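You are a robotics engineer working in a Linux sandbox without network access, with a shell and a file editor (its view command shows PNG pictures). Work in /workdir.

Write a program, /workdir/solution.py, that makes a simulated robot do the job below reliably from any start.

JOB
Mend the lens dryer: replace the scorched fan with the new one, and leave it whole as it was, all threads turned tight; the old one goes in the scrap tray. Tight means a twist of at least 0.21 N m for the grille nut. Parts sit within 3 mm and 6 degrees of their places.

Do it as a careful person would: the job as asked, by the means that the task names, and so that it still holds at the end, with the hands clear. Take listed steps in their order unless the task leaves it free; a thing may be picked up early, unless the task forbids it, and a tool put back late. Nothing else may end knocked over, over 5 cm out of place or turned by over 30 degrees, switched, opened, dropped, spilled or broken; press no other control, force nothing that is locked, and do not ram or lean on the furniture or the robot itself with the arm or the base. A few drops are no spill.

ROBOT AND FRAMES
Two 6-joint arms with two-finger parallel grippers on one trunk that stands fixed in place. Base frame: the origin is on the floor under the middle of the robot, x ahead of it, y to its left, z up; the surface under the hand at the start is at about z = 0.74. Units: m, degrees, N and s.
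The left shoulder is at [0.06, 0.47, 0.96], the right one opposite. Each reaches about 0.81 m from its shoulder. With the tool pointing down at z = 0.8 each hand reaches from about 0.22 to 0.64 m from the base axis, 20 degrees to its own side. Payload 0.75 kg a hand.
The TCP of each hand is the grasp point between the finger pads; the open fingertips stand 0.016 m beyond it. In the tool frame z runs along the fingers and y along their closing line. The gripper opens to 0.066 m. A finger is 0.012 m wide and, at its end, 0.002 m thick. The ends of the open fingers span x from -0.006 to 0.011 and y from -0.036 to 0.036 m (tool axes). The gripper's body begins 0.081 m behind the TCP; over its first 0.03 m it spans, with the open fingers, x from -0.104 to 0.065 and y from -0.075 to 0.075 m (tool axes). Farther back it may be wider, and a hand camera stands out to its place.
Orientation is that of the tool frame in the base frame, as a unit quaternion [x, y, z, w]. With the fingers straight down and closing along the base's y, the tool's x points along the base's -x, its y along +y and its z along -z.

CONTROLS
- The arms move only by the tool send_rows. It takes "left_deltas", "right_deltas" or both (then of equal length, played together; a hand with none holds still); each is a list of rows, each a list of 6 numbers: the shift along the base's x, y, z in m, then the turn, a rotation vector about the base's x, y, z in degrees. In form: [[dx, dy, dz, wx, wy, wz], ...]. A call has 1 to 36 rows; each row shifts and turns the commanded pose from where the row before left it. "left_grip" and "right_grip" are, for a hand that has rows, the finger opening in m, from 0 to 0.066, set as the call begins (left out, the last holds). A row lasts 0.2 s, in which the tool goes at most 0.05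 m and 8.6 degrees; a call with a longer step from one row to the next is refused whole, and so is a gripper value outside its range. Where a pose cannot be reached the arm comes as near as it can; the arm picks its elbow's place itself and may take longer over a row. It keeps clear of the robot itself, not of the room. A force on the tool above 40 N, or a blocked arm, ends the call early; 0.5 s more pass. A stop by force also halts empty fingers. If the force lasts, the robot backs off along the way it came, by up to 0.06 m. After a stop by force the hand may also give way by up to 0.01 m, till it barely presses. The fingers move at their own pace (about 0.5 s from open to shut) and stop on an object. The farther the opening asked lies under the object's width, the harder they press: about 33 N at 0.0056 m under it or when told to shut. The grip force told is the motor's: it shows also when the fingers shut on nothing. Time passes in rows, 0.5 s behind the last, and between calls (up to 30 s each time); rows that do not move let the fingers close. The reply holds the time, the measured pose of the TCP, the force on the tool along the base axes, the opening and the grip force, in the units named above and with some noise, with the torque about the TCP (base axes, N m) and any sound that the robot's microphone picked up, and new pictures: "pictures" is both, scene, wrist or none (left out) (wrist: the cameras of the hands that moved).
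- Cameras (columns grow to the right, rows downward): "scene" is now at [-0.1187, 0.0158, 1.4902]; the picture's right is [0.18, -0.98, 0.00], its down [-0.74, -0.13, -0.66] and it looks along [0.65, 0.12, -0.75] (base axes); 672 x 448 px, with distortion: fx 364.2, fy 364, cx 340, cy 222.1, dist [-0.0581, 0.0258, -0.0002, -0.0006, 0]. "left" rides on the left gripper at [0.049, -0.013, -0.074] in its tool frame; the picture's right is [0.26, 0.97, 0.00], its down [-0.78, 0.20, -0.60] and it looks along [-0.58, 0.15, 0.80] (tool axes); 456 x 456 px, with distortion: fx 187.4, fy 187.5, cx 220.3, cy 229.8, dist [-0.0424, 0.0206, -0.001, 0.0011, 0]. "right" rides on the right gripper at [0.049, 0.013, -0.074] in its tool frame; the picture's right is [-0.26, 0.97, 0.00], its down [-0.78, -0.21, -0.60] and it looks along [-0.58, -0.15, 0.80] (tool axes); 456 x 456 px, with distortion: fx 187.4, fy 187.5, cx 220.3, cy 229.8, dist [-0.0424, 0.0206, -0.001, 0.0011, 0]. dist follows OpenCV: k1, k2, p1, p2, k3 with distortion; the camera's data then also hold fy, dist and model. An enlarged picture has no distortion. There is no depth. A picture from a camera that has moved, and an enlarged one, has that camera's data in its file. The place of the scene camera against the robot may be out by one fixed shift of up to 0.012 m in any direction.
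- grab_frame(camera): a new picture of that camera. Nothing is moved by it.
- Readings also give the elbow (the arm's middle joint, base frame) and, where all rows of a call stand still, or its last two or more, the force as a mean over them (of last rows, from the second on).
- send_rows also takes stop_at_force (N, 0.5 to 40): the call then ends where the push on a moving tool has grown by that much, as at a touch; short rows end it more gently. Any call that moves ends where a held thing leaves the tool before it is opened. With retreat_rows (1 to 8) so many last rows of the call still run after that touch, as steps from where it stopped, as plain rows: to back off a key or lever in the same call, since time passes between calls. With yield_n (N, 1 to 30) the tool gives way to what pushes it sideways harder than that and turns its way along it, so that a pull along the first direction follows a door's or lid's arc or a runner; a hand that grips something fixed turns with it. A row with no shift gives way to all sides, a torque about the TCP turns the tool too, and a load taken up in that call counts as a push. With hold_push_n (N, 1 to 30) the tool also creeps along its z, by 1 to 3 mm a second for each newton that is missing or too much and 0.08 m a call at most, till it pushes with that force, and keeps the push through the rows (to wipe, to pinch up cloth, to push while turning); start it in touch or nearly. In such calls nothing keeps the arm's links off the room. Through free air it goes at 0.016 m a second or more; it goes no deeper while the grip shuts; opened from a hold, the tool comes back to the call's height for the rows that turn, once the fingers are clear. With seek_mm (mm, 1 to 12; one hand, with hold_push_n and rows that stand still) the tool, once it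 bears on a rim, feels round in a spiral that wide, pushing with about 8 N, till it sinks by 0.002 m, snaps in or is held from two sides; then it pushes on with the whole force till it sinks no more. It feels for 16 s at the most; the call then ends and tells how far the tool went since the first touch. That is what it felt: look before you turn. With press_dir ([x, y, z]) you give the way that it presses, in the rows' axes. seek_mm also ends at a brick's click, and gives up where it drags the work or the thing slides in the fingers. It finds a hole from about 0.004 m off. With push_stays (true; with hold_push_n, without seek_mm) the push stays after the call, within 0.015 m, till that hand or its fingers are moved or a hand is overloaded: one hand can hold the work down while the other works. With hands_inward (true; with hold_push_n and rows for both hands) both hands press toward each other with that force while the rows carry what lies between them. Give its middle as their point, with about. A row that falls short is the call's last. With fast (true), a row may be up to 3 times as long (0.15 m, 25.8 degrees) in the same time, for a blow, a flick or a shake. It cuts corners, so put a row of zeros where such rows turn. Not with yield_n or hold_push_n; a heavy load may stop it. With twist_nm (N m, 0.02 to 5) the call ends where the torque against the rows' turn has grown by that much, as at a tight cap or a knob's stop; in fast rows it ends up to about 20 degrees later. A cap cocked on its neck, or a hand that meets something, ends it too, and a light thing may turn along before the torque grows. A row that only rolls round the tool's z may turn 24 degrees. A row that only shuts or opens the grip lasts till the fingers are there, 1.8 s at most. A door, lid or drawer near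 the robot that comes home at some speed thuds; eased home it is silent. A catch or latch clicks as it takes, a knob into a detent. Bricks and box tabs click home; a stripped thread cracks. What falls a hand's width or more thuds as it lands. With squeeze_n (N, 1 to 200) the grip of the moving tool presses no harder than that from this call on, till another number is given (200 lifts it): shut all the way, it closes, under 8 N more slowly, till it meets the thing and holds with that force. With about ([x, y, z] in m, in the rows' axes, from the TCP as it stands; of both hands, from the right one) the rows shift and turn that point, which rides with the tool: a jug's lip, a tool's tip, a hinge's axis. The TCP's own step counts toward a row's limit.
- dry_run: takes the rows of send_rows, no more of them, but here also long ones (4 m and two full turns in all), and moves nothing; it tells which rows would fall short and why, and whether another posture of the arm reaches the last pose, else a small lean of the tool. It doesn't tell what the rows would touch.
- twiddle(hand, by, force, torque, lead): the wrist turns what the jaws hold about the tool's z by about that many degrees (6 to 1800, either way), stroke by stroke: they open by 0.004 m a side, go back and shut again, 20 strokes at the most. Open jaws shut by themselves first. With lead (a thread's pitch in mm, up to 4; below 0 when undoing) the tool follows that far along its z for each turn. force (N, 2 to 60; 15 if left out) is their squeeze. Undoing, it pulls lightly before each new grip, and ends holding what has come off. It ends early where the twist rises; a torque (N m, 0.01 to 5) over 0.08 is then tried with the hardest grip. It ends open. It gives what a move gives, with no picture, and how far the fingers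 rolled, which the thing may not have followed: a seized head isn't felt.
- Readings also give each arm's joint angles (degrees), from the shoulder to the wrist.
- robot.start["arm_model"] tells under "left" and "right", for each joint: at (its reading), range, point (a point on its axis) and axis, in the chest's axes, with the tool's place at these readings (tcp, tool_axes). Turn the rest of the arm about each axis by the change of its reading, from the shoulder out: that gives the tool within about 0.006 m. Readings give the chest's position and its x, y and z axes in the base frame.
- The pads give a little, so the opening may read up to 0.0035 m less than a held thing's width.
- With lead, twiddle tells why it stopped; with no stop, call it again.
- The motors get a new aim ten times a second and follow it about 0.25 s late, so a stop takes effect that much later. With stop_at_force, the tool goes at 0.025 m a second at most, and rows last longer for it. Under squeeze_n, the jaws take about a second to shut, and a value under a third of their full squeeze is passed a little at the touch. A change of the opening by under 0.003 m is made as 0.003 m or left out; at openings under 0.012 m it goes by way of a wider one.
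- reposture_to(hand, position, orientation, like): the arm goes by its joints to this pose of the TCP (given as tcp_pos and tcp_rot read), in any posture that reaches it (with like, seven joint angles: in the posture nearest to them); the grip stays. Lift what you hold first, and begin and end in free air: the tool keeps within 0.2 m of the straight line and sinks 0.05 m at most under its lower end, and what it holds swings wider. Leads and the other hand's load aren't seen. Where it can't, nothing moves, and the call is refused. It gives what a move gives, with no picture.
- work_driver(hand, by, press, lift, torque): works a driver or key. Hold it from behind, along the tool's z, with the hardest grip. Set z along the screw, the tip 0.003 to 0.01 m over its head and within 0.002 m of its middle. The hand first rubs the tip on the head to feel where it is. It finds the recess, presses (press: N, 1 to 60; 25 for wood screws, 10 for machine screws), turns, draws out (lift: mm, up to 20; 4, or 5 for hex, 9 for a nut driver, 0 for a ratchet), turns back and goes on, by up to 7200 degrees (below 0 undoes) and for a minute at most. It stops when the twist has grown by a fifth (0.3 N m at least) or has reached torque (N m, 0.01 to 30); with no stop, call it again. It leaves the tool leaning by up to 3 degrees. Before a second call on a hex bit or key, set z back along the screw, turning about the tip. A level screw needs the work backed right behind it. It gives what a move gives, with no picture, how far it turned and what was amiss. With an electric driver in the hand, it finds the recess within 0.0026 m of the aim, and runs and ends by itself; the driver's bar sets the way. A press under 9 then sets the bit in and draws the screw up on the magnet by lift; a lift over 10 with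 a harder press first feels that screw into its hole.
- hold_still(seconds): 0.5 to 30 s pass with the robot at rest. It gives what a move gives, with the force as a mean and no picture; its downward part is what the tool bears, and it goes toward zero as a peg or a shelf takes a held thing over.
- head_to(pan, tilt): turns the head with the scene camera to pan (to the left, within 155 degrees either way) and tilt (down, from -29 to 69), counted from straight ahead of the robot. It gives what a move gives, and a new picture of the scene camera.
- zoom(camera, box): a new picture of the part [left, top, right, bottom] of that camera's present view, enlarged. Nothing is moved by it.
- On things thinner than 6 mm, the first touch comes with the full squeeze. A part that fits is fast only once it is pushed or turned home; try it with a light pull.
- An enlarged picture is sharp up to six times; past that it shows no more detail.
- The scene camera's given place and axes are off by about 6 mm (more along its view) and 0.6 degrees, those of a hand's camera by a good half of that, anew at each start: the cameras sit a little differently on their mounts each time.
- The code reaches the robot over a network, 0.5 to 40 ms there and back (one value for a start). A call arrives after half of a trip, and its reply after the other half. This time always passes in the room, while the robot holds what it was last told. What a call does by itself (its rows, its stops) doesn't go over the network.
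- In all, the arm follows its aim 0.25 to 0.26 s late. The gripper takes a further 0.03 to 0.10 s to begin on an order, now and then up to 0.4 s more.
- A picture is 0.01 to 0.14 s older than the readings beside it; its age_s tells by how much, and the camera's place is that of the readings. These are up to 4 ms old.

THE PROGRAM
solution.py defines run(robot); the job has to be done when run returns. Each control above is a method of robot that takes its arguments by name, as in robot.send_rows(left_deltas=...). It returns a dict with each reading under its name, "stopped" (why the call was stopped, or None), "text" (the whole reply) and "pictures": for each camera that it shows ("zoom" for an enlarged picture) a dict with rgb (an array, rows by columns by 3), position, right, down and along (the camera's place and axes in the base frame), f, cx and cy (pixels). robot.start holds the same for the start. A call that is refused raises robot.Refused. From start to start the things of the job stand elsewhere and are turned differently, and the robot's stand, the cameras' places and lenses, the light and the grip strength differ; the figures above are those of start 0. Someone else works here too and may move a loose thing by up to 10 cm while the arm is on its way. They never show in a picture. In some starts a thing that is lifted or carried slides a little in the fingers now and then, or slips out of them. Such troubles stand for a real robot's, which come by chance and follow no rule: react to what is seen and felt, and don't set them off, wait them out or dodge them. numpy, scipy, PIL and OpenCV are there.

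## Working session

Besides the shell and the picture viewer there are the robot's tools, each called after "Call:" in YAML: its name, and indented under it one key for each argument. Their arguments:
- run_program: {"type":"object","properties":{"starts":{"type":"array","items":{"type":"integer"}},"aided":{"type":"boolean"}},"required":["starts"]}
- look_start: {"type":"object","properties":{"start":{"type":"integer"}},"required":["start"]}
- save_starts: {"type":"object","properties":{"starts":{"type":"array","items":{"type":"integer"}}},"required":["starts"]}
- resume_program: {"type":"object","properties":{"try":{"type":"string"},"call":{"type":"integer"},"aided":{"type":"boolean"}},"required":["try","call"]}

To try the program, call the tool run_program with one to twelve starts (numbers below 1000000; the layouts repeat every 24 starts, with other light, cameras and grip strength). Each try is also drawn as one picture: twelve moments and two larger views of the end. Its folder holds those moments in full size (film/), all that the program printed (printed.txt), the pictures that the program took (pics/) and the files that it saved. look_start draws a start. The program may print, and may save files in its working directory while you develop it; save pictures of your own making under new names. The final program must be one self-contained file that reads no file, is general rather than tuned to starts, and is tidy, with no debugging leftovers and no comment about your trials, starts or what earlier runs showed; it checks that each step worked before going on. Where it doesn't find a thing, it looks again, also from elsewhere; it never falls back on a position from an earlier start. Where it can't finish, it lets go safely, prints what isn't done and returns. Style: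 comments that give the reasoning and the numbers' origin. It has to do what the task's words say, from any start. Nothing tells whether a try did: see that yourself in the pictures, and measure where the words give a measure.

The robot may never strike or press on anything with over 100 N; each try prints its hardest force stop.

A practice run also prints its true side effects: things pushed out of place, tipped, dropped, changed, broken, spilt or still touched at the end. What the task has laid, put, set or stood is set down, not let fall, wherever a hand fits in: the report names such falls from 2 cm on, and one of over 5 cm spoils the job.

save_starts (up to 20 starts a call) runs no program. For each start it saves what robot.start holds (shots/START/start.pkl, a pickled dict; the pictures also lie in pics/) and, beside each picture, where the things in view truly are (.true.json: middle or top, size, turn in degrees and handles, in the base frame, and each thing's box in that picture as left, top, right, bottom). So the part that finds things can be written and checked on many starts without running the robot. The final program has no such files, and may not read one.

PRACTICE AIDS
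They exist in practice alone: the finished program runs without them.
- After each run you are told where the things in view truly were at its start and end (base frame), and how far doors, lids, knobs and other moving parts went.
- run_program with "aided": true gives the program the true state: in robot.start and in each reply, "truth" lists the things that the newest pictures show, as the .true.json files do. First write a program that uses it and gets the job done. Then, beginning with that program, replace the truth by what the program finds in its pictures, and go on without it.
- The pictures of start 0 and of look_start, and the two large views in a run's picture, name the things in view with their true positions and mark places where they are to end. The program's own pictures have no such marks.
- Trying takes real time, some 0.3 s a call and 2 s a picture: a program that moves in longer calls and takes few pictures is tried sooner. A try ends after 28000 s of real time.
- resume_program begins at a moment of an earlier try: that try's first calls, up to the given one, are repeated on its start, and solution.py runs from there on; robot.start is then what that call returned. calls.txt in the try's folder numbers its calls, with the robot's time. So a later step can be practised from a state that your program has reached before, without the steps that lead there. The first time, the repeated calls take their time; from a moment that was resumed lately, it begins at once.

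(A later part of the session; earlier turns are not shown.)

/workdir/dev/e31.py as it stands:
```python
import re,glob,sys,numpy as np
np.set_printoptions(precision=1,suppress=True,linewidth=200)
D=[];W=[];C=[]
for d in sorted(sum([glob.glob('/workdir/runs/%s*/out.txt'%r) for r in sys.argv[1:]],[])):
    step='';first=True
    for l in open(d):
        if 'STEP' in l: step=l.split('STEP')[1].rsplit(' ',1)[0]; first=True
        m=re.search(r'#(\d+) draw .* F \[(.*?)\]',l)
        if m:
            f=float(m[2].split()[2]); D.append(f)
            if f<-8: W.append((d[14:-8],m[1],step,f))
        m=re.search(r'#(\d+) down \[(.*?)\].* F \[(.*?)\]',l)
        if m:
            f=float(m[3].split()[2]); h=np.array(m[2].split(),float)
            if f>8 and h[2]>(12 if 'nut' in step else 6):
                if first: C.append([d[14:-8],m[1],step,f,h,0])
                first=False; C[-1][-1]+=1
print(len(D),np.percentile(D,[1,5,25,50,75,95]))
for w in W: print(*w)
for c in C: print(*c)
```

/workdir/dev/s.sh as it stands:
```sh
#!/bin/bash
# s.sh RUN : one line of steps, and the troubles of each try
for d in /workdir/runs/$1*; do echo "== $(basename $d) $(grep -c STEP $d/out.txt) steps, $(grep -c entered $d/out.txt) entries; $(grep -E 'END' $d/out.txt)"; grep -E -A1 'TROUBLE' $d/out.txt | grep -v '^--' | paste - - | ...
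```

Call:
run_program:
  starts: [125,110,129,130,131,132,133,134,135,136,137,138]

```text
start 125: the program ran to its end; ended at 972 s after 709 calls; force stops 0; side effects: none; picture: runs/045_start125/film.png
truly, at the start (base frame, m): dryer base middle [0.34, 0.012, 0.795], turned -79.0 degrees; new fan middle [0.401, -0.159, 0.752], turned 111.0 degrees; fan shroud middle [0.34, 0.012, 0.794], turned -79.0 degrees; heater plate middle [0.34, 0.012, 0.815], turned -79.0 degrees; top grille middle [0.34, 0.012, 0.83], turned -79.0 degrees; grille nut middle [0.328, 0.071, 0.845], turned -79.0 degrees; grille nut middle [0.352, -0.047, 0.845], turned -79.0 degrees; scrap top [0.497, 0.39, 0.744], turned -90.0 degrees; leaflet middle [0.65, 0.039, 0.873], turned -99.0 degrees; scrap tray middle [0.497, 0.39, 0.752], turned -90.0 degrees
truly, at the end (base frame, m): dryer base middle [0.335, 0.011, 0.795], turned -82.0 degrees; fan shroud middle [0.335, 0.011, 0.794], turned -82.0 degrees; heater plate middle [0.335, 0.011, 0.815], turned -82.0 degrees; top grille middle [0.335, 0.011, 0.83], turned -82.0 degrees; grille nut middle [0.327, 0.071, 0.845], turned 83.0 degrees; grille nut middle [0.344, -0.048, 0.845], turned 145.0 degrees; scorched fan middle [0.497, 0.392, 0.756], turned -31.0 degrees; scrap top [0.497, 0.39, 0.744], turned -90.0 degrees; yellow show sunglasses left temple middle [0.37, -0.621, 0.767], turned to -0.0 degrees (shut 88.0, open 0.0); show sunglasses middle [0.297, -0.69, 0.762], turned -90.0 degrees; scrap tray middle [0.497, 0.39, 0.752], turned -90.0 degrees; yellow show sunglasses right temple middle [0.373, -0.759, 0.767], turned to 0.0 degrees (shut 88.0, open 0.0); small mirror middle [0.542, -0.69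, 0.784], turned -90.0 degrees; sign holder middle [0.517, -0.69, 0.749], turned -90.0 degrees; teal show sunglasses left temple middle [0.32, -0.796, 0.766], turned to -0.0 degrees (shut 88.0, open 0.0); pink show sunglasses left temple middle [0.495, -0.796, 0.768], turned to -0.0 degrees (shut 88.0, open 0.0)
truly, parts that move: yellow show sunglasses left temple turns from 88 (shut) to 0 (open) degrees: -0 at the start, -0 to -0 on the way, -0 at the end; yellow show sunglasses right temple turns from 88 (shut) to 0 (open) degrees: 0 at the start, 0 to 0 on the way, 0 at the end; teal show sunglasses left temple turns from 88 (shut) to 0 (open) degrees: -0 at the start, -0 to -0 on the way, -0 at the end; pink show sunglasses left temple turns from 88 (shut) to 0 (open) degrees: -0 at the start, -0 to -0 on the way, -0 at the end

start 110: the program ran to its end; ended at 2831 s after 544 calls; force stops 0; side effects: none; picture: runs/045_start110/film.png
truly, at the start (base frame, m): dryer base middle [0.322, 0.099, 0.795], turned -96.0 degrees; new fan middle [0.33, -0.154, 0.752], turned 177.0 degrees; fan shroud middle [0.322, 0.099, 0.794], turned -96.0 degrees; heater plate middle [0.322, 0.099, 0.815], turned -96.0 degrees; top grille middle [0.322, 0.099, 0.83], turned -96.0 degrees; grille nut middle [0.328, 0.158, 0.845], turned -96.0 degrees; grille nut middle [0.315, 0.039, 0.845], turned -96.0 degrees; scrap top [0.447, 0.34, 0.744], turned -90.0 degrees; scrap tray middle [0.447, 0.34, 0.752], turned -90.0 degrees; leaflet middle [0.621, -0.153, 0.873], turned -81.0 degrees
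truly, at the end (base frame, m): dryer base middle [0.317, 0.104, 0.795], turned -95.0 degrees; new fan middle [0.33, -0.154, 0.752], turned 177.0 degrees; fan shroud middle [0.317, 0.104, 0.794], turned -94.0 degrees; heater plate middle [0.325, 0.104, 0.852], turned -95.0 degrees; top grille middle [0.576, 0.213, 0.747], turned -96.0 degrees; grille nut middle [0.492, 0.147, 0.747], turned 160.0 degrees; grille nut middle [0.29, 0.261, 0.747], turned 127.0 degrees; scorched fan middle [0.317, 0.104, 0.794], turned -94.0 degrees; scrap top [0.447, 0.34, 0.744], turned -90.0 degrees; yellow show sunglasses left temple middle [0.32, -0.671, 0.767], turned to -0.0 degrees (shut 88.0, open 0.0); scrap tray middle [0.447, 0.34, 0.752], turned -90.0 degrees; show sunglasses middle [0.247, -0.74, 0.762], turned -90.0 degrees; small mirror middle [0.492, -0.74, 0.784], turned -90.0 degrees; sign holder middle [0.467, -0.74, 0.749], turned -90.0 degrees; yellow show sunglasses right temple middle [0.323, -0.809, 0.767], turned to 0.0 degrees (shut 88.0, open 0.0); teal show sunglasses left temple middle [0.27, -0.846, 0.766], turned to -0.0 degrees (shut 88.0, open 0.0)
truly, parts that move: yellow show sunglasses left temple turns from 88 (shut) to 0 (open) degrees: -0 at the start, -0 to -0 on the way, -0 at the end; yellow show sunglasses right temple turns from 88 (shut) to 0 (open) degrees: 0 at the start, 0 to 0 on the way, 0 at the end; teal show sunglasses left temple turns from 88 (shut) to 0 (open) degrees: -0 at the start, -0 to -0 on the way, -0 at the end; pink show sunglasses left temple turns from 88 (shut) to 0 (open) degrees: -0 at the start, -0 to -0 on the way, -0 at the end

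start 129: the program ran to its end; ended at 962 s after 665 calls; force stops 0; side effects: none; picture: runs/045_start129/film.png
truly, at the start (base frame, m): dryer base middle [0.347, 0.027, 0.795], turned -64.0 degrees; new fan middle [0.399, -0.129, 0.752], turned 159.0 degrees; fan shroud middle [0.347, 0.027, 0.794], turned -64.0 degrees; heater plate middle [0.347, 0.027, 0.815], turned -64.0 degrees; top grille middle [0.347, 0.027, 0.83], turned -64.0 degrees; grille nut middle [0.321, 0.081, 0.845], turned -64.0 degrees; grille nut middle [0.374, -0.026, 0.845], turned -64.0 degrees; scrap top [0.447, 0.34, 0.744], turned -90.0 degrees; leaflet middle [0.638, -0.095, 0.873], turned -76.0 degrees; scrap tray middle [0.447, 0.34, 0.752], turned -90.0 degrees
truly, at the end (base frame, m): dryer base middle [0.339, 0.032, 0.795], turned -67.0 degrees; fan shroud middle [0.339, 0.032, 0.794], turned -67.0 degrees; heater plate middle [0.339, 0.032, 0.815], turned -67.0 degrees; top grille middle [0.339, 0.032, 0.83], turned -67.0 degrees; grille nut middle [0.316, 0.088, 0.845], turned 121.0 degrees; grille nut middle [0.362, -0.023, 0.845], turned 179.0 degrees; scorched fan middle [0.445, 0.341, 0.756], turned -15.0 degrees; scrap top [0.447, 0.34, 0.744], turned -90.0 degrees; yellow show sunglasses left temple middle [0.32, -0.671, 0.767], turned to -0.0 degrees (shut 88.0, open 0.0); scrap tray middle [0.447, 0.34, 0.752], turned -90.0 degrees; show sunglasses middle [0.247, -0.74, 0.762], turned -90.0 degrees; small mirror middle [0.492, -0.74, 0.784], turned -90.0 degrees; sign holder middle [0.467, -0.74, 0.749], turned -90.0 degrees; yellow show sunglasses right temple middle [0.323, -0.809, 0.767], turned to 0.0 degrees (shut 88.0,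 open 0.0)
truly, parts that move: yellow show sunglasses left temple turns from 88 (shut) to 0 (open) degrees: -0 at the start, -0 to -0 on the way, -0 at the end; yellow show sunglasses right temple turns from 88 (shut) to 0 (open) degrees: 0 at the start, 0 to 0 on the way, 0 at the end; teal show sunglasses left temple turns from 88 (shut) to 0 (open) degrees: -0 at the start, -0 to -0 on the way, -0 at the end

start 130: the program ran to its end; ended at 944 s after 672 calls; force stops 0; side effects: none; picture: runs/045_start130/film.png
truly, at the start (base frame, m): dryer base middle [0.4, 0.002, 0.795], turned -82.0 degrees; new fan middle [0.44, -0.212, 0.752], turned 48.0 degrees; fan shroud middle [0.4, 0.002, 0.794], turned -82.0 degrees; heater plate middle [0.4, 0.002, 0.815], turned -82.0 degrees; top grille middle [0.4, 0.002, 0.83], turned -82.0 degrees; grille nut middle [0.392, 0.061, 0.845], turned -82.0 degrees; grille nut middle [0.408, -0.058, 0.845], turned -82.0 degrees; scrap top [0.447, 0.34, 0.744], turned -90.0 degrees; scrap tray middle [0.447, 0.34, 0.752], turned -90.0 degrees; leaflet middle [0.665, -0.003, 0.873], turned -104.0 degrees
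truly, at the end (base frame, m): dryer base middle [0.396, 0.002, 0.795], turned -82.0 degrees; fan shroud middle [0.396, 0.001, 0.794], turned -82.0 degrees; heater plate middle [0.396, 0.001, 0.815], turned -82.0 degrees; top grille middle [0.395, 0.001, 0.83], turned -82.0 degrees; grille nut middle [0.388, 0.061, 0.845], turned 117.0 degrees; grille nut middle [0.405, -0.058, 0.845], turned -176.0 degrees; scorched fan middle [0.444, 0.341, 0.756], turned -39.0 degrees; scrap top [0.447, 0.34, 0.744], turned -90.0 degrees; yellow show sunglasses left temple middle [0.32, -0.671, 0.767], turned to -0.0 degrees (shut 88.0, open 0.0); scrap tray middle [0.447, 0.34, 0.752], turned -90.0 degrees; show sunglasses middle [0.247, -0.74, 0.762], turned -90.0 degrees; season sign middle [0.442, -0.74, 0.767], turned -90.0 degrees; small mirror middle [0.492, -0.74, 0.784], turned -90.0 degrees; sign holder middle [0.467, -0.74, 0.749], turned -90.0 degrees; yellow show sunglasses right temple middle [0.323, -0.809, 0.767], turned to 0.0 degrees (shut 88.0, open 0.0); teal show sunglasses left temple middle [0.27, -0.846, 0.766], turned to -0.0 degrees (shut 88.0, open 0.0)
truly, parts that move: yellow show sunglasses left temple turns from 88 (shut) to 0 (open) degrees: -0 at the start, -0 to -0 on the way, -0 at the end; yellow show sunglasses right temple turns from 88 (shut) to 0 (open) degrees: 0 at the start, 0 to 0 on the way, 0 at the end; teal show sunglasses left temple turns from 88 (shut) to 0 (open) degrees: -0 at the start, -0 to -0 on the way, -0 at the end

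start 131: the program ran to its end; ended at 1320 s after 789 calls; force stops 0; side effects: none; picture: runs/045_start131/film.png
truly, at the start (base frame, m): dryer base middle [0.407, -0.012, 0.795], turned -120.0 degrees; new fan middle [0.316, -0.21, 0.752], turned 75.0 degrees; fan shroud middle [0.406, -0.012, 0.794], turned -120.0 degrees; heater plate middle [0.406, -0.012, 0.815], turned -120.0 degrees; top grille middle [0.406, -0.012, 0.83], turned -120.0 degrees; grille nut middle [0.437, 0.039, 0.845], turned -120.0 degrees; grille nut middle [0.376, -0.064, 0.845], turned -120.0 degrees; scrap top [0.447, 0.34, 0.744], turned -90.0 degrees; scrap tray middle [0.447, 0.34, 0.752], turned -90.0 degrees; leaflet middle [0.641, -0.036, 0.873], turned -97.0 degrees
truly, at the end (base frame, m): dryer base middle [0.405, -0.01, 0.795], turned -119.0 degrees; fan shroud middle [0.405, -0.01, 0.794], turned -118.0 degrees; heater plate middle [0.405, -0.01, 0.815], turned -118.0 degrees; top grille middle [0.405, -0.01, 0.83], turned -118.0 degrees; grille nut middle [0.434, 0.042, 0.845], turned -102.0 degrees; grille nut middle [0.376, -0.063, 0.845], turned 148.0 degrees; scorched fan middle [0.443, 0.342, 0.756], turned -38.0 degrees; scrap top [0.447, 0.34, 0.744], turned -90.0 degrees; yellow show sunglasses left temple middle [0.32, -0.671, 0.767], turned to -0.0 degrees (shut 88.0, open 0.0); scrap tray middle [0.447, 0.34, 0.752], turned -90.0 degrees; show sunglasses middle [0.247, -0.74, 0.762], turned -90.0 degrees; season sign middle [0.442, -0.74, 0.767], turned -90.0 degrees; sign holder middle [0.467, -0.74, 0.749], turned -90.0 degrees; yellow show sunglasses right temple middle [0.323, -0.809, 0.767], turned to 0.0 degrees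 (shut 88.0, open 0.0); teal show sunglasses left temple middle [0.27, -0.846, 0.766], turned to -0.0 degrees (shut 88.0, open 0.0)
truly, parts that move: yellow show sunglasses left temple turns from 88 (shut) to 0 (open) degrees: -0 at the start, -0 to -0 on the way, -0 at the end; yellow show sunglasses right temple turns from 88 (shut) to 0 (open) degrees: 0 at the start, 0 to 0 on the way, 0 at the end; teal show sunglasses left temple turns from 88 (shut) to 0 (open) degrees: -0 at the start, -0 to -0 on the way, -0 at the end; pink show sunglasses left temple turns from 88 (shut) to 0 (open) degrees: -0 at the start, -0 to -0 on the way, -0 at the end

start 132: the program ran to its end; ended at 982 s after 640 calls; force stops 0; side effects: none; picture: runs/045_start132/film.png
truly, at the start (base frame, m): dryer base middle [0.384, 0.031, 0.795], turned -126.0 degrees; new fan middle [0.301, -0.157, 0.752], turned 135.0 degrees; fan shroud middle [0.383, 0.031, 0.794], turned -126.0 degrees; heater plate middle [0.383, 0.031, 0.815], turned -126.0 degrees; top grille middle [0.383, 0.031, 0.83], turned -126.0 degrees; grille nut middle [0.419, 0.079, 0.845], turned -126.0 degrees; grille nut middle [0.348, -0.018, 0.845], turned -126.0 degrees; scrap top [0.497, 0.34, 0.744], turned -90.0 degrees; leaflet middle [0.695, 0.015, 0.873], turned -105.0 degrees; scrap tray middle [0.497, 0.34, 0.752], turned -90.0 degrees
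truly, at the end (base frame, m): dryer base middle [0.381, 0.037, 0.795], turned -120.0 degrees; fan shroud middle [0.381, 0.038, 0.794], turned -120.0 degrees; heater plate middle [0.38, 0.038, 0.815], turned -121.0 degrees; top grille middle [0.381, 0.038, 0.83], turned -121.0 degrees; grille nut middle [0.411, 0.089, 0.845], turned 41.0 degrees; grille nut middle [0.35, -0.014, 0.845], turned 76.0 degrees; scorched fan middle [0.494, 0.343, 0.756], turned -41.0 degrees; scrap top [0.497, 0.34, 0.744], turned -90.0 degrees; yellow show sunglasses left temple middle [0.37, -0.671, 0.767], turned to -0.0 degrees (shut 88.0, open 0.0); scrap tray middle [0.497, 0.34, 0.752], turned -90.0 degrees; show sunglasses middle [0.297, -0.74, 0.762], turned -90.0 degrees; small mirror middle [0.542, -0.74, 0.784], turned -90.0 degrees; yellow show sunglasses right temple middle [0.373, -0.809, 0.767], turned to 0.0 degrees (shut 88.0, open 0.0); teal show sunglasses left temple middle [0.32, -0.846, 0.766], turned to -0.0 degrees (shut 88.0, open 0.0)
truly, parts that move: yellow show sunglasses left temple turns from 88 (shut) to 0 (open) degrees: -0 at the start, -0 to -0 on the way, -0 at the end; yellow show sunglasses right temple turns from 88 (shut) to 0 (open) degrees: 0 at the start, 0 to 0 on the way, 0 at the end; teal show sunglasses left temple turns from 88 (shut) to 0 (open) degrees: -0 at the start, -0 to -0 on the way, -0 at the end

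start 133: the program ran to its end; ended at 982 s after 659 calls; force stops 0; side effects: none; picture: runs/045_start133/film.png
truly, at the start (base frame, m): dryer base middle [0.336, 0.055, 0.795], turned -79.0 degrees; new fan middle [0.273, -0.283, 0.752], turned -73.0 degrees; fan shroud middle [0.335, 0.055, 0.794], turned -79.0 degrees; heater plate middle [0.335, 0.055, 0.815], turned -79.0 degrees; top grille middle [0.335, 0.055, 0.83], turned -79.0 degrees; grille nut middle [0.324, 0.114, 0.845], turned -79.0 degrees; grille nut middle [0.347, -0.004, 0.845], turned -79.0 degrees; scrap top [0.447, 0.34, 0.744], turned -90.0 degrees; scrap tray middle [0.447, 0.34, 0.752], turned -90.0 degrees; leaflet middle [0.573, -0.042, 0.873], turned -98.0 degrees
truly, at the end (base frame, m): dryer base middle [0.335, 0.058, 0.795], turned -77.0 degrees; fan shroud middle [0.335, 0.058, 0.794], turned -77.0 degrees; heater plate middle [0.335, 0.059, 0.815], turned -77.0 degrees; top grille middle [0.335, 0.059, 0.83], turned -77.0 degrees; grille nut middle [0.322, 0.117, 0.845], turned 178.0 degrees; grille nut middle [0.349, 0.0, 0.845], turned 162.0 degrees; scorched fan middle [0.446, 0.342, 0.756], turned -33.0 degrees; scrap top [0.447, 0.34, 0.744], turned -90.0 degrees; yellow show sunglasses left temple middle [0.32, -0.671, 0.767], turned to -0.0 degrees (shut 88.0, open 0.0); scrap tray middle [0.447, 0.34, 0.752], turned -90.0 degrees; show sunglasses middle [0.247, -0.74, 0.762], turned -90.0 degrees; small mirror middle [0.492, -0.74, 0.784], turned -90.0 degrees; sign holder middle [0.467, -0.74, 0.749], turned -90.0 degrees; yellow show sunglasses right temple middle [0.323, -0.809, 0.767], turned to 0.0 degrees (shut 88.0, open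 0.0); teal show sunglasses left temple middle [0.27, -0.846, 0.766], turned to -0.0 degrees (shut 88.0, open 0.0)
truly, parts that move: yellow show sunglasses left temple turns from 88 (shut) to 0 (open) degrees: -0 at the start, -0 to -0 on the way, -0 at the end; yellow show sunglasses right temple turns from 88 (shut) to 0 (open) degrees: 0 at the start, 0 to 0 on the way, 0 at the end; teal show sunglasses left temple turns from 88 (shut) to 0 (open) degrees: -0 at the start, -0 to -0 on the way, -0 at the end

start 134: the program ran to its end; ended at 1054 s after 699 calls; force stops 0; side effects: none; picture: runs/045_start134/film.png
truly, at the start (base frame, m): dryer base middle [0.322, 0.099, 0.795], turned -96.0 degrees; new fan middle [0.33, -0.154, 0.752], turned 177.0 degrees; fan shroud middle [0.322, 0.099, 0.794], turned -96.0 degrees; heater plate middle [0.322, 0.099, 0.815], turned -96.0 degrees; top grille middle [0.322, 0.099, 0.83], turned -96.0 degrees; grille nut middle [0.328, 0.158, 0.845], turned -96.0 degrees; grille nut middle [0.315, 0.039, 0.845], turned -96.0 degrees; scrap top [0.447, 0.34, 0.744], turned -90.0 degrees; scrap tray middle [0.447, 0.34, 0.752], turned -90.0 degrees; leaflet middle [0.621, -0.153, 0.873], turned -81.0 degrees
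truly, at the end (base frame, m): dryer base middle [0.313, 0.103, 0.795], turned -98.0 degrees; fan shroud middle [0.313, 0.103, 0.794], turned -98.0 degrees; heater plate middle [0.313, 0.103, 0.815], turned -98.0 degrees; top grille middle [0.313, 0.103, 0.83], turned -98.0 degrees; grille nut middle [0.321, 0.163, 0.845], turned 56.0 degrees; grille nut middle [0.305, 0.044, 0.845], turned 73.0 degrees; scorched fan middle [0.444, 0.342, 0.756], turned -43.0 degrees; scrap top [0.447, 0.34, 0.744], turned -90.0 degrees; yellow show sunglasses left temple middle [0.32, -0.671, 0.767], turned to -0.0 degrees (shut 88.0, open 0.0); scrap tray middle [0.447, 0.34, 0.752], turned -90.0 degrees; show sunglasses middle [0.247, -0.74, 0.762], turned -90.0 degrees; sign holder middle [0.467, -0.74, 0.749], turned -90.0 degrees; yellow show sunglasses right temple middle [0.323, -0.809, 0.767], turned to 0.0 degrees (shut 88.0, open 0.0)
truly, parts that move: yellow show sunglasses left temple turns from 88 (shut) to 0 (open) degrees: -0 at the start, -0 to -0 on the way, -0 at the end; yellow show sunglasses right temple turns from 88 (shut) to 0 (open) degrees: 0 at the start, 0 to 0 on the way, 0 at the end; teal show sunglasses left temple turns from 88 (shut) to 0 (open) degrees: -0 at the start, -0 to -0 on the way, -0 at the end

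start 135: the program ran to its end; ended at 945 s after 648 calls; force stops 0; side effects: none; picture: runs/045_start135/film.png
truly, at the start (base frame, m): dryer base middle [0.37, 0.061, 0.795], turned -84.0 degrees; new fan middle [0.336, -0.239, 0.752], turned 49.0 degrees; fan shroud middle [0.37, 0.061, 0.794], turned -84.0 degrees; heater plate middle [0.37, 0.061, 0.815], turned -84.0 degrees; top grille middle [0.37, 0.061, 0.83], turned -84.0 degrees; grille nut middle [0.364, 0.121, 0.845], turned -84.0 degrees; grille nut middle [0.376, 0.002, 0.845], turned -84.0 degrees; scrap top [0.447, 0.34, 0.744], turned -90.0 degrees; leaflet middle [0.632, -0.167, 0.873], turned -84.0 degrees; scrap tray middle [0.447, 0.34, 0.752], turned -90.0 degrees
truly, at the end (base frame, m): dryer base middle [0.351, 0.063, 0.795], turned -91.0 degrees; fan shroud middle [0.351, 0.063, 0.794], turned -91.0 degrees; heater plate middle [0.35, 0.064, 0.815], turned -90.0 degrees; top grille middle [0.35, 0.064, 0.83], turned -90.0 degrees; grille nut middle [0.352, 0.123, 0.845], turned 84.0 degrees; grille nut middle [0.35, 0.004, 0.845], turned 179.0 degrees; scorched fan middle [0.447, 0.337, 0.756], turned -43.0 degrees; scrap top [0.447, 0.34, 0.744], turned -90.0 degrees; yellow show sunglasses left temple middle [0.32, -0.671, 0.767], turned to -0.0 degrees (shut 88.0, open 0.0); scrap tray middle [0.447, 0.34, 0.752], turned -90.0 degrees; show sunglasses middle [0.247, -0.74, 0.762], turned -90.0 degrees; small mirror middle [0.492, -0.74, 0.784], turned -90.0 degrees; sign holder middle [0.467, -0.74, 0.749], turned -90.0 degrees; yellow show sunglasses right temple middle [0.323, -0.809, 0.767], turned to 0.0 degrees (shut 88.0, open 0.0);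 teal show sunglasses left temple middle [0.27, -0.846, 0.766], turned to -0.0 degrees (shut 88.0, open 0.0)
truly, parts that move: yellow show sunglasses left temple turns from 88 (shut) to 0 (open) degrees: -0 at the start, -0 to -0 on the way, -0 at the end; yellow show sunglasses right temple turns from 88 (shut) to 0 (open) degrees: 0 at the start, 0 to 0 on the way, 0 at the end; teal show sunglasses left temple turns from 88 (shut) to 0 (open) degrees: -0 at the start, -0 to -0 on the way, -0 at the end

start 136: the program ran to its end; ended at 1140 s after 734 calls; force stops 0; side effects: none; picture: runs/045_start136/film.png
truly, at the start (base frame, m): dryer base middle [0.392, 0.02, 0.795], turned -31.0 degrees; new fan middle [0.449, -0.188, 0.752], turned -114.0 degrees; fan shroud middle [0.392, 0.02, 0.794], turned -31.0 degrees; heater plate middle [0.392, 0.02, 0.815], turned -31.0 degrees; top grille middle [0.392, 0.02, 0.83], turned -31.0 degrees; grille nut middle [0.341, 0.051, 0.845], turned -31.0 degrees; grille nut middle [0.444, -0.011, 0.845], turned -31.0 degrees; scrap top [0.497, 0.34, 0.744], turned -90.0 degrees; scrap tray middle [0.497, 0.34, 0.752], turned -90.0 degrees
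truly, at the end (base frame, m): dryer base middle [0.389, 0.035, 0.795], turned -34.0 degrees; fan shroud middle [0.389, 0.035, 0.794], turned -34.0 degrees; heater plate middle [0.388, 0.035, 0.815], turned -34.0 degrees; top grille middle [0.388, 0.035, 0.83], turned -34.0 degrees; grille nut middle [0.34, 0.069, 0.845], turned 155.0 degrees; grille nut middle [0.439, 0.001, 0.845], turned -27.0 degrees; scorched fan middle [0.494, 0.341, 0.756], turned 10.0 degrees; scrap top [0.497, 0.34, 0.744], turned -90.0 degrees; yellow show sunglasses left temple middle [0.37, -0.671, 0.767], turned to -0.0 degrees (shut 88.0, open 0.0); scrap tray middle [0.497, 0.34, 0.752], turned -90.0 degrees; show sunglasses middle [0.297, -0.74, 0.762], turned -90.0 degrees; season sign middle [0.492, -0.74, 0.767], turned -90.0 degrees; yellow show sunglasses right temple middle [0.373, -0.809, 0.767], turned to 0.0 degrees (shut 88.0, open 0.0); small mirror middle [0.542, -0.74, 0.784], turned -90.0 degrees; sign holder middle [0.517, -0.74, 0.749], turned -90.0 degrees; teal show sunglasses left temple middle [0.32, -0.846, 0.766], turned to -0.0 degrees (shut 88.0, open 0.0)
truly, parts that move: yellow show sunglasses left temple turns from 88 (shut) to 0 (open) degrees: -0 at the start, -0 to -0 on the way, -0 at the end; yellow show sunglasses right temple turns from 88 (shut) to 0 (open) degrees: 0 at the start, 0 to 0 on the way, 0 at the end; teal show sunglasses left temple turns from 88 (shut) to 0 (open) degrees: -0 at the start, -0 to -0 on the way, -0 at the end

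start 137: the program ran to its end; ended at 971 s after 667 calls; force stops 0; side effects: none; picture: runs/045_start137/film.png
truly, at the start (base frame, m): dryer base middle [0.364, 0.061, 0.795], turned -117.0 degrees; new fan middle [0.321, -0.242, 0.752], turned 171.0 degrees; fan shroud middle [0.364, 0.062, 0.794], turned -117.0 degrees; heater plate middle [0.364, 0.062, 0.815], turned -117.0 degrees; top grille middle [0.364, 0.062, 0.83], turned -117.0 degrees; grille nut middle [0.391, 0.115, 0.845], turned -117.0 degrees; grille nut middle [0.337, 0.008, 0.845], turned -117.0 degrees; scrap top [0.447, 0.34, 0.744], turned -90.0 degrees; leaflet middle [0.65, -0.03, 0.873], turned -79.0 degrees; scrap tray middle [0.447, 0.34, 0.752], turned -90.0 degrees
truly, at the end (base frame, m): dryer base middle [0.358, 0.067, 0.795], turned -117.0 degrees; fan shroud middle [0.358, 0.068, 0.794], turned -116.0 degrees; heater plate middle [0.358, 0.068, 0.815], turned -117.0 degrees; top grille middle [0.358, 0.068, 0.83], turned -117.0 degrees; grille nut middle [0.385, 0.121, 0.845], turned 37.0 degrees; grille nut middle [0.331, 0.014, 0.845], turned 53.0 degrees; scorched fan middle [0.446, 0.34, 0.756], turned -43.0 degrees; scrap top [0.447, 0.34, 0.744], turned -90.0 degrees; yellow show sunglasses left temple middle [0.32, -0.671, 0.767], turned to -0.0 degrees (shut 88.0, open 0.0); scrap tray middle [0.447, 0.34, 0.752], turned -90.0 degrees; show sunglasses middle [0.247, -0.74, 0.762], turned -90.0 degrees; small mirror middle [0.492, -0.74, 0.784], turned -90.0 degrees; yellow show sunglasses right temple middle [0.323, -0.809, 0.767], turned to 0.0 degrees (shut 88.0, open 0.0); teal show sunglasses left temple middle [0.27, -0.846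, 0.766], turned to -0.0 degrees (shut 88.0, open 0.0)
truly, parts that move: yellow show sunglasses left temple turns from 88 (shut) to 0 (open) degrees: -0 at the start, -0 to -0 on the way, -0 at the end; yellow show sunglasses right temple turns from 88 (shut) to 0 (open) degrees: 0 at the start, 0 to 0 on the way, 0 at the end; teal show sunglasses left temple turns from 88 (shut) to 0 (open) degrees: -0 at the start, -0 to -0 on the way, -0 at the end

start 138: the program ran to its end; ended at 1142 s after 716 calls; force stops 0; side effects: none; picture: runs/045_start138/film.png
truly, at the start (base frame, m): dryer base middle [0.397, 0.038, 0.795], turned -80.0 degrees; new fan middle [0.495, -0.118, 0.752], turned -167.0 degrees; fan shroud middle [0.397, 0.038, 0.794], turned -80.0 degrees; heater plate middle [0.397, 0.038, 0.815], turned -80.0 degrees; top grille middle [0.397, 0.038, 0.83], turned -80.0 degrees; grille nut middle [0.386, 0.097, 0.845], turned -80.0 degrees; grille nut middle [0.407, -0.021, 0.845], turned -80.0 degrees; scrap top [0.547, 0.34, 0.744], turned -90.0 degrees; scrap tray middle [0.547, 0.34, 0.752], turned -90.0 degrees
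truly, at the end (base frame, m): dryer base middle [0.391, 0.035, 0.795], turned -82.0 degrees; new fan middle [0.391, 0.035, 0.794], turned -134.0 degrees; fan shroud middle [0.391, 0.035, 0.794], turned -82.0 degrees; heater plate middle [0.391, 0.035, 0.815], turned -82.0 degrees; top grille middle [0.391, 0.035, 0.83], turned -82.0 degrees; grille nut middle [0.383, 0.094, 0.845], turned -131.0 degrees; grille nut middle [0.399, -0.025, 0.845], turned 120.0 degrees; scorched fan middle [0.548, 0.342, 0.756], turned -41.0 degrees; scrap top [0.547, 0.34, 0.744], turned -90.0 degrees; yellow show sunglasses left temple middle [0.42, -0.671, 0.767], turned to -0.0 degrees (shut 88.0, open 0.0); show sunglasses middle [0.347, -0.74, 0.762], turned -90.0 degrees; scrap tray middle [0.547, 0.34, 0.752], turned -90.0 degrees; yellow show sunglasses right temple middle [0.423, -0.809, 0.767], turned to 0.0 degrees (shut 88.0, open 0.0); season sign middle [0.542, -0.74, 0.767], turned -90.0 degrees; teal show sunglasses left temple middle [0.37, -0.846, 0.766], turned to -0.0 degrees (shut 88.0, open 0.0)
truly, parts that move: yellow show sunglasses left temple turns from 88 (shut) to 0 (open) degrees: -0 at the start, -0 to -0 on the way, -0 at the end; yellow show sunglasses right temple turns from 88 (shut) to 0 (open) degrees: 0 at the start, 0 to 0 on the way, 0 at the end; teal show sunglasses left temple turns from 88 (shut) to 0 (open) degrees: -0 at the start, -0 to -0 on the way, -0 at the end
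```

```bash
cd /workdir/dev; ./s.sh 045; python3 e31.py 045 | head -12; grep -H SNAG ../runs/045*/out.txt | tr -s ' ' | cut -c9-140
```

```text
== 045_start110 20 steps, 0 entries; #543 END t2827 False
#189  the left arm was stopped: stopped in row 8 (left hand): the held thing left the tool; the commanded pose is now the measured
#217  the left arm was stopped: stopped in row 6 (left hand): the held thing left the tool; the commanded pose is now the measured
#282  the heater plate is nowhere to be seen.
#341  the heater plate is nowhere to be seen.
#400  the heater plate is nowhere to be seen.
#461  the heater plate is nowhere to be seen.
#517  no hand gets at the heater plate.
#523  no hand gets at the heater plate.
#528  no hand gets at the heater plate.
#533  no hand gets at the heater plate.
#538  no hand gets at the heater plate.
== 045_start125 21 steps, 8 entries; #708 END t970 True
== 045_start129 21 steps, 6 entries; #664 END t961 True
== 045_start130 21 steps, 7 entries; #671 END t943 True
== 045_start131 37 steps, 6 entries; #788 END t1319 True
#449  the right arm was stopped: stopped in row 5 (right hand): the held thing left the tool; the commanded pose is now the measur
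#607  the left arm was stopped: stopped in row 6 (left hand): the held thing left the tool; the commanded pose is now the measured
== 045_start132 23 steps, 6 entries; #639 END t980 True
#376  the top grille is not where it was.
== 045_start133 24 steps, 6 entries; #658 END t980 True
#204  the left arm was stopped: stopped in row 1 (left hand): the held thing left the tool; the commanded pose is now the measured
== 045_start134 23 steps, 7 entries; #698 END t1052 True
#461  the second grille nut is not where it was.
== 045_start135 21 steps, 7 entries; #647 END t943 True
== 045_start136 32 steps, 6 entries; #733 END t1139 True
#520  the left arm was stopped: stopped in row 5 (left hand): the held thing left the tool; the commanded pose is now the measured
== 045_start137 21 steps, 7 entries; #666 END t970 True
== 045_start138 30 steps, 7 entries; #715 END t1141 True
#179  the left arm was stopped: stopped in row 9 (left hand): the held thing left the tool; the commanded pose is now the measured
#340  the new fan is not where it was.
253 [-6.6 -6.1 -5.5 -5.  -4.5 -3.6]
045_start129 422  bring top grille 9.0 [-0.7  0.2 13.2 -0.7  0.3 12.6] 1
045_start130 345  bring fan shroud 10.5 [-1.1 -0.9 57.  -1.2 -0.9 55.1] 1
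045_start131 424  bring top grille 9.3 [ 0.4  0.1 14.2  0.4  0.3 14. ] 2
045_start132 326  bring fan shroud 10.5 [-0.4 -0.5 55.8 -0.4 -0.9 56.5] 1
045_start132 406  bring top grille 9.1 [ 0.1  0.4 14.2  0.1  0.4 13.8] 1
045_start134 370  bring fan shroud 8.7 [ 0.4 -0.1 55.   0.4 -0.3 54.8] 1
045_start134 412  bring heater plate 9.9 [ 0.7 -0.  28.   0.7  0.8 27.2] 1
045_start136 339  bring fan shroud 9.1 [ 0.2 -0.3 55.4  0.2 -0.4 55.7] 1
045_start136 371  bring heater plate 8.4 [-0.5  0.1 27.5 -0.5 -0.  28.3] 1
045_start131/out.txt: #426 SNAG [ 0.5 -0.0 14.0 0.5 -0.2 13.8] tilt [ 0.1 -0.5] F [1.3 1.8 9.6] w23.0
```

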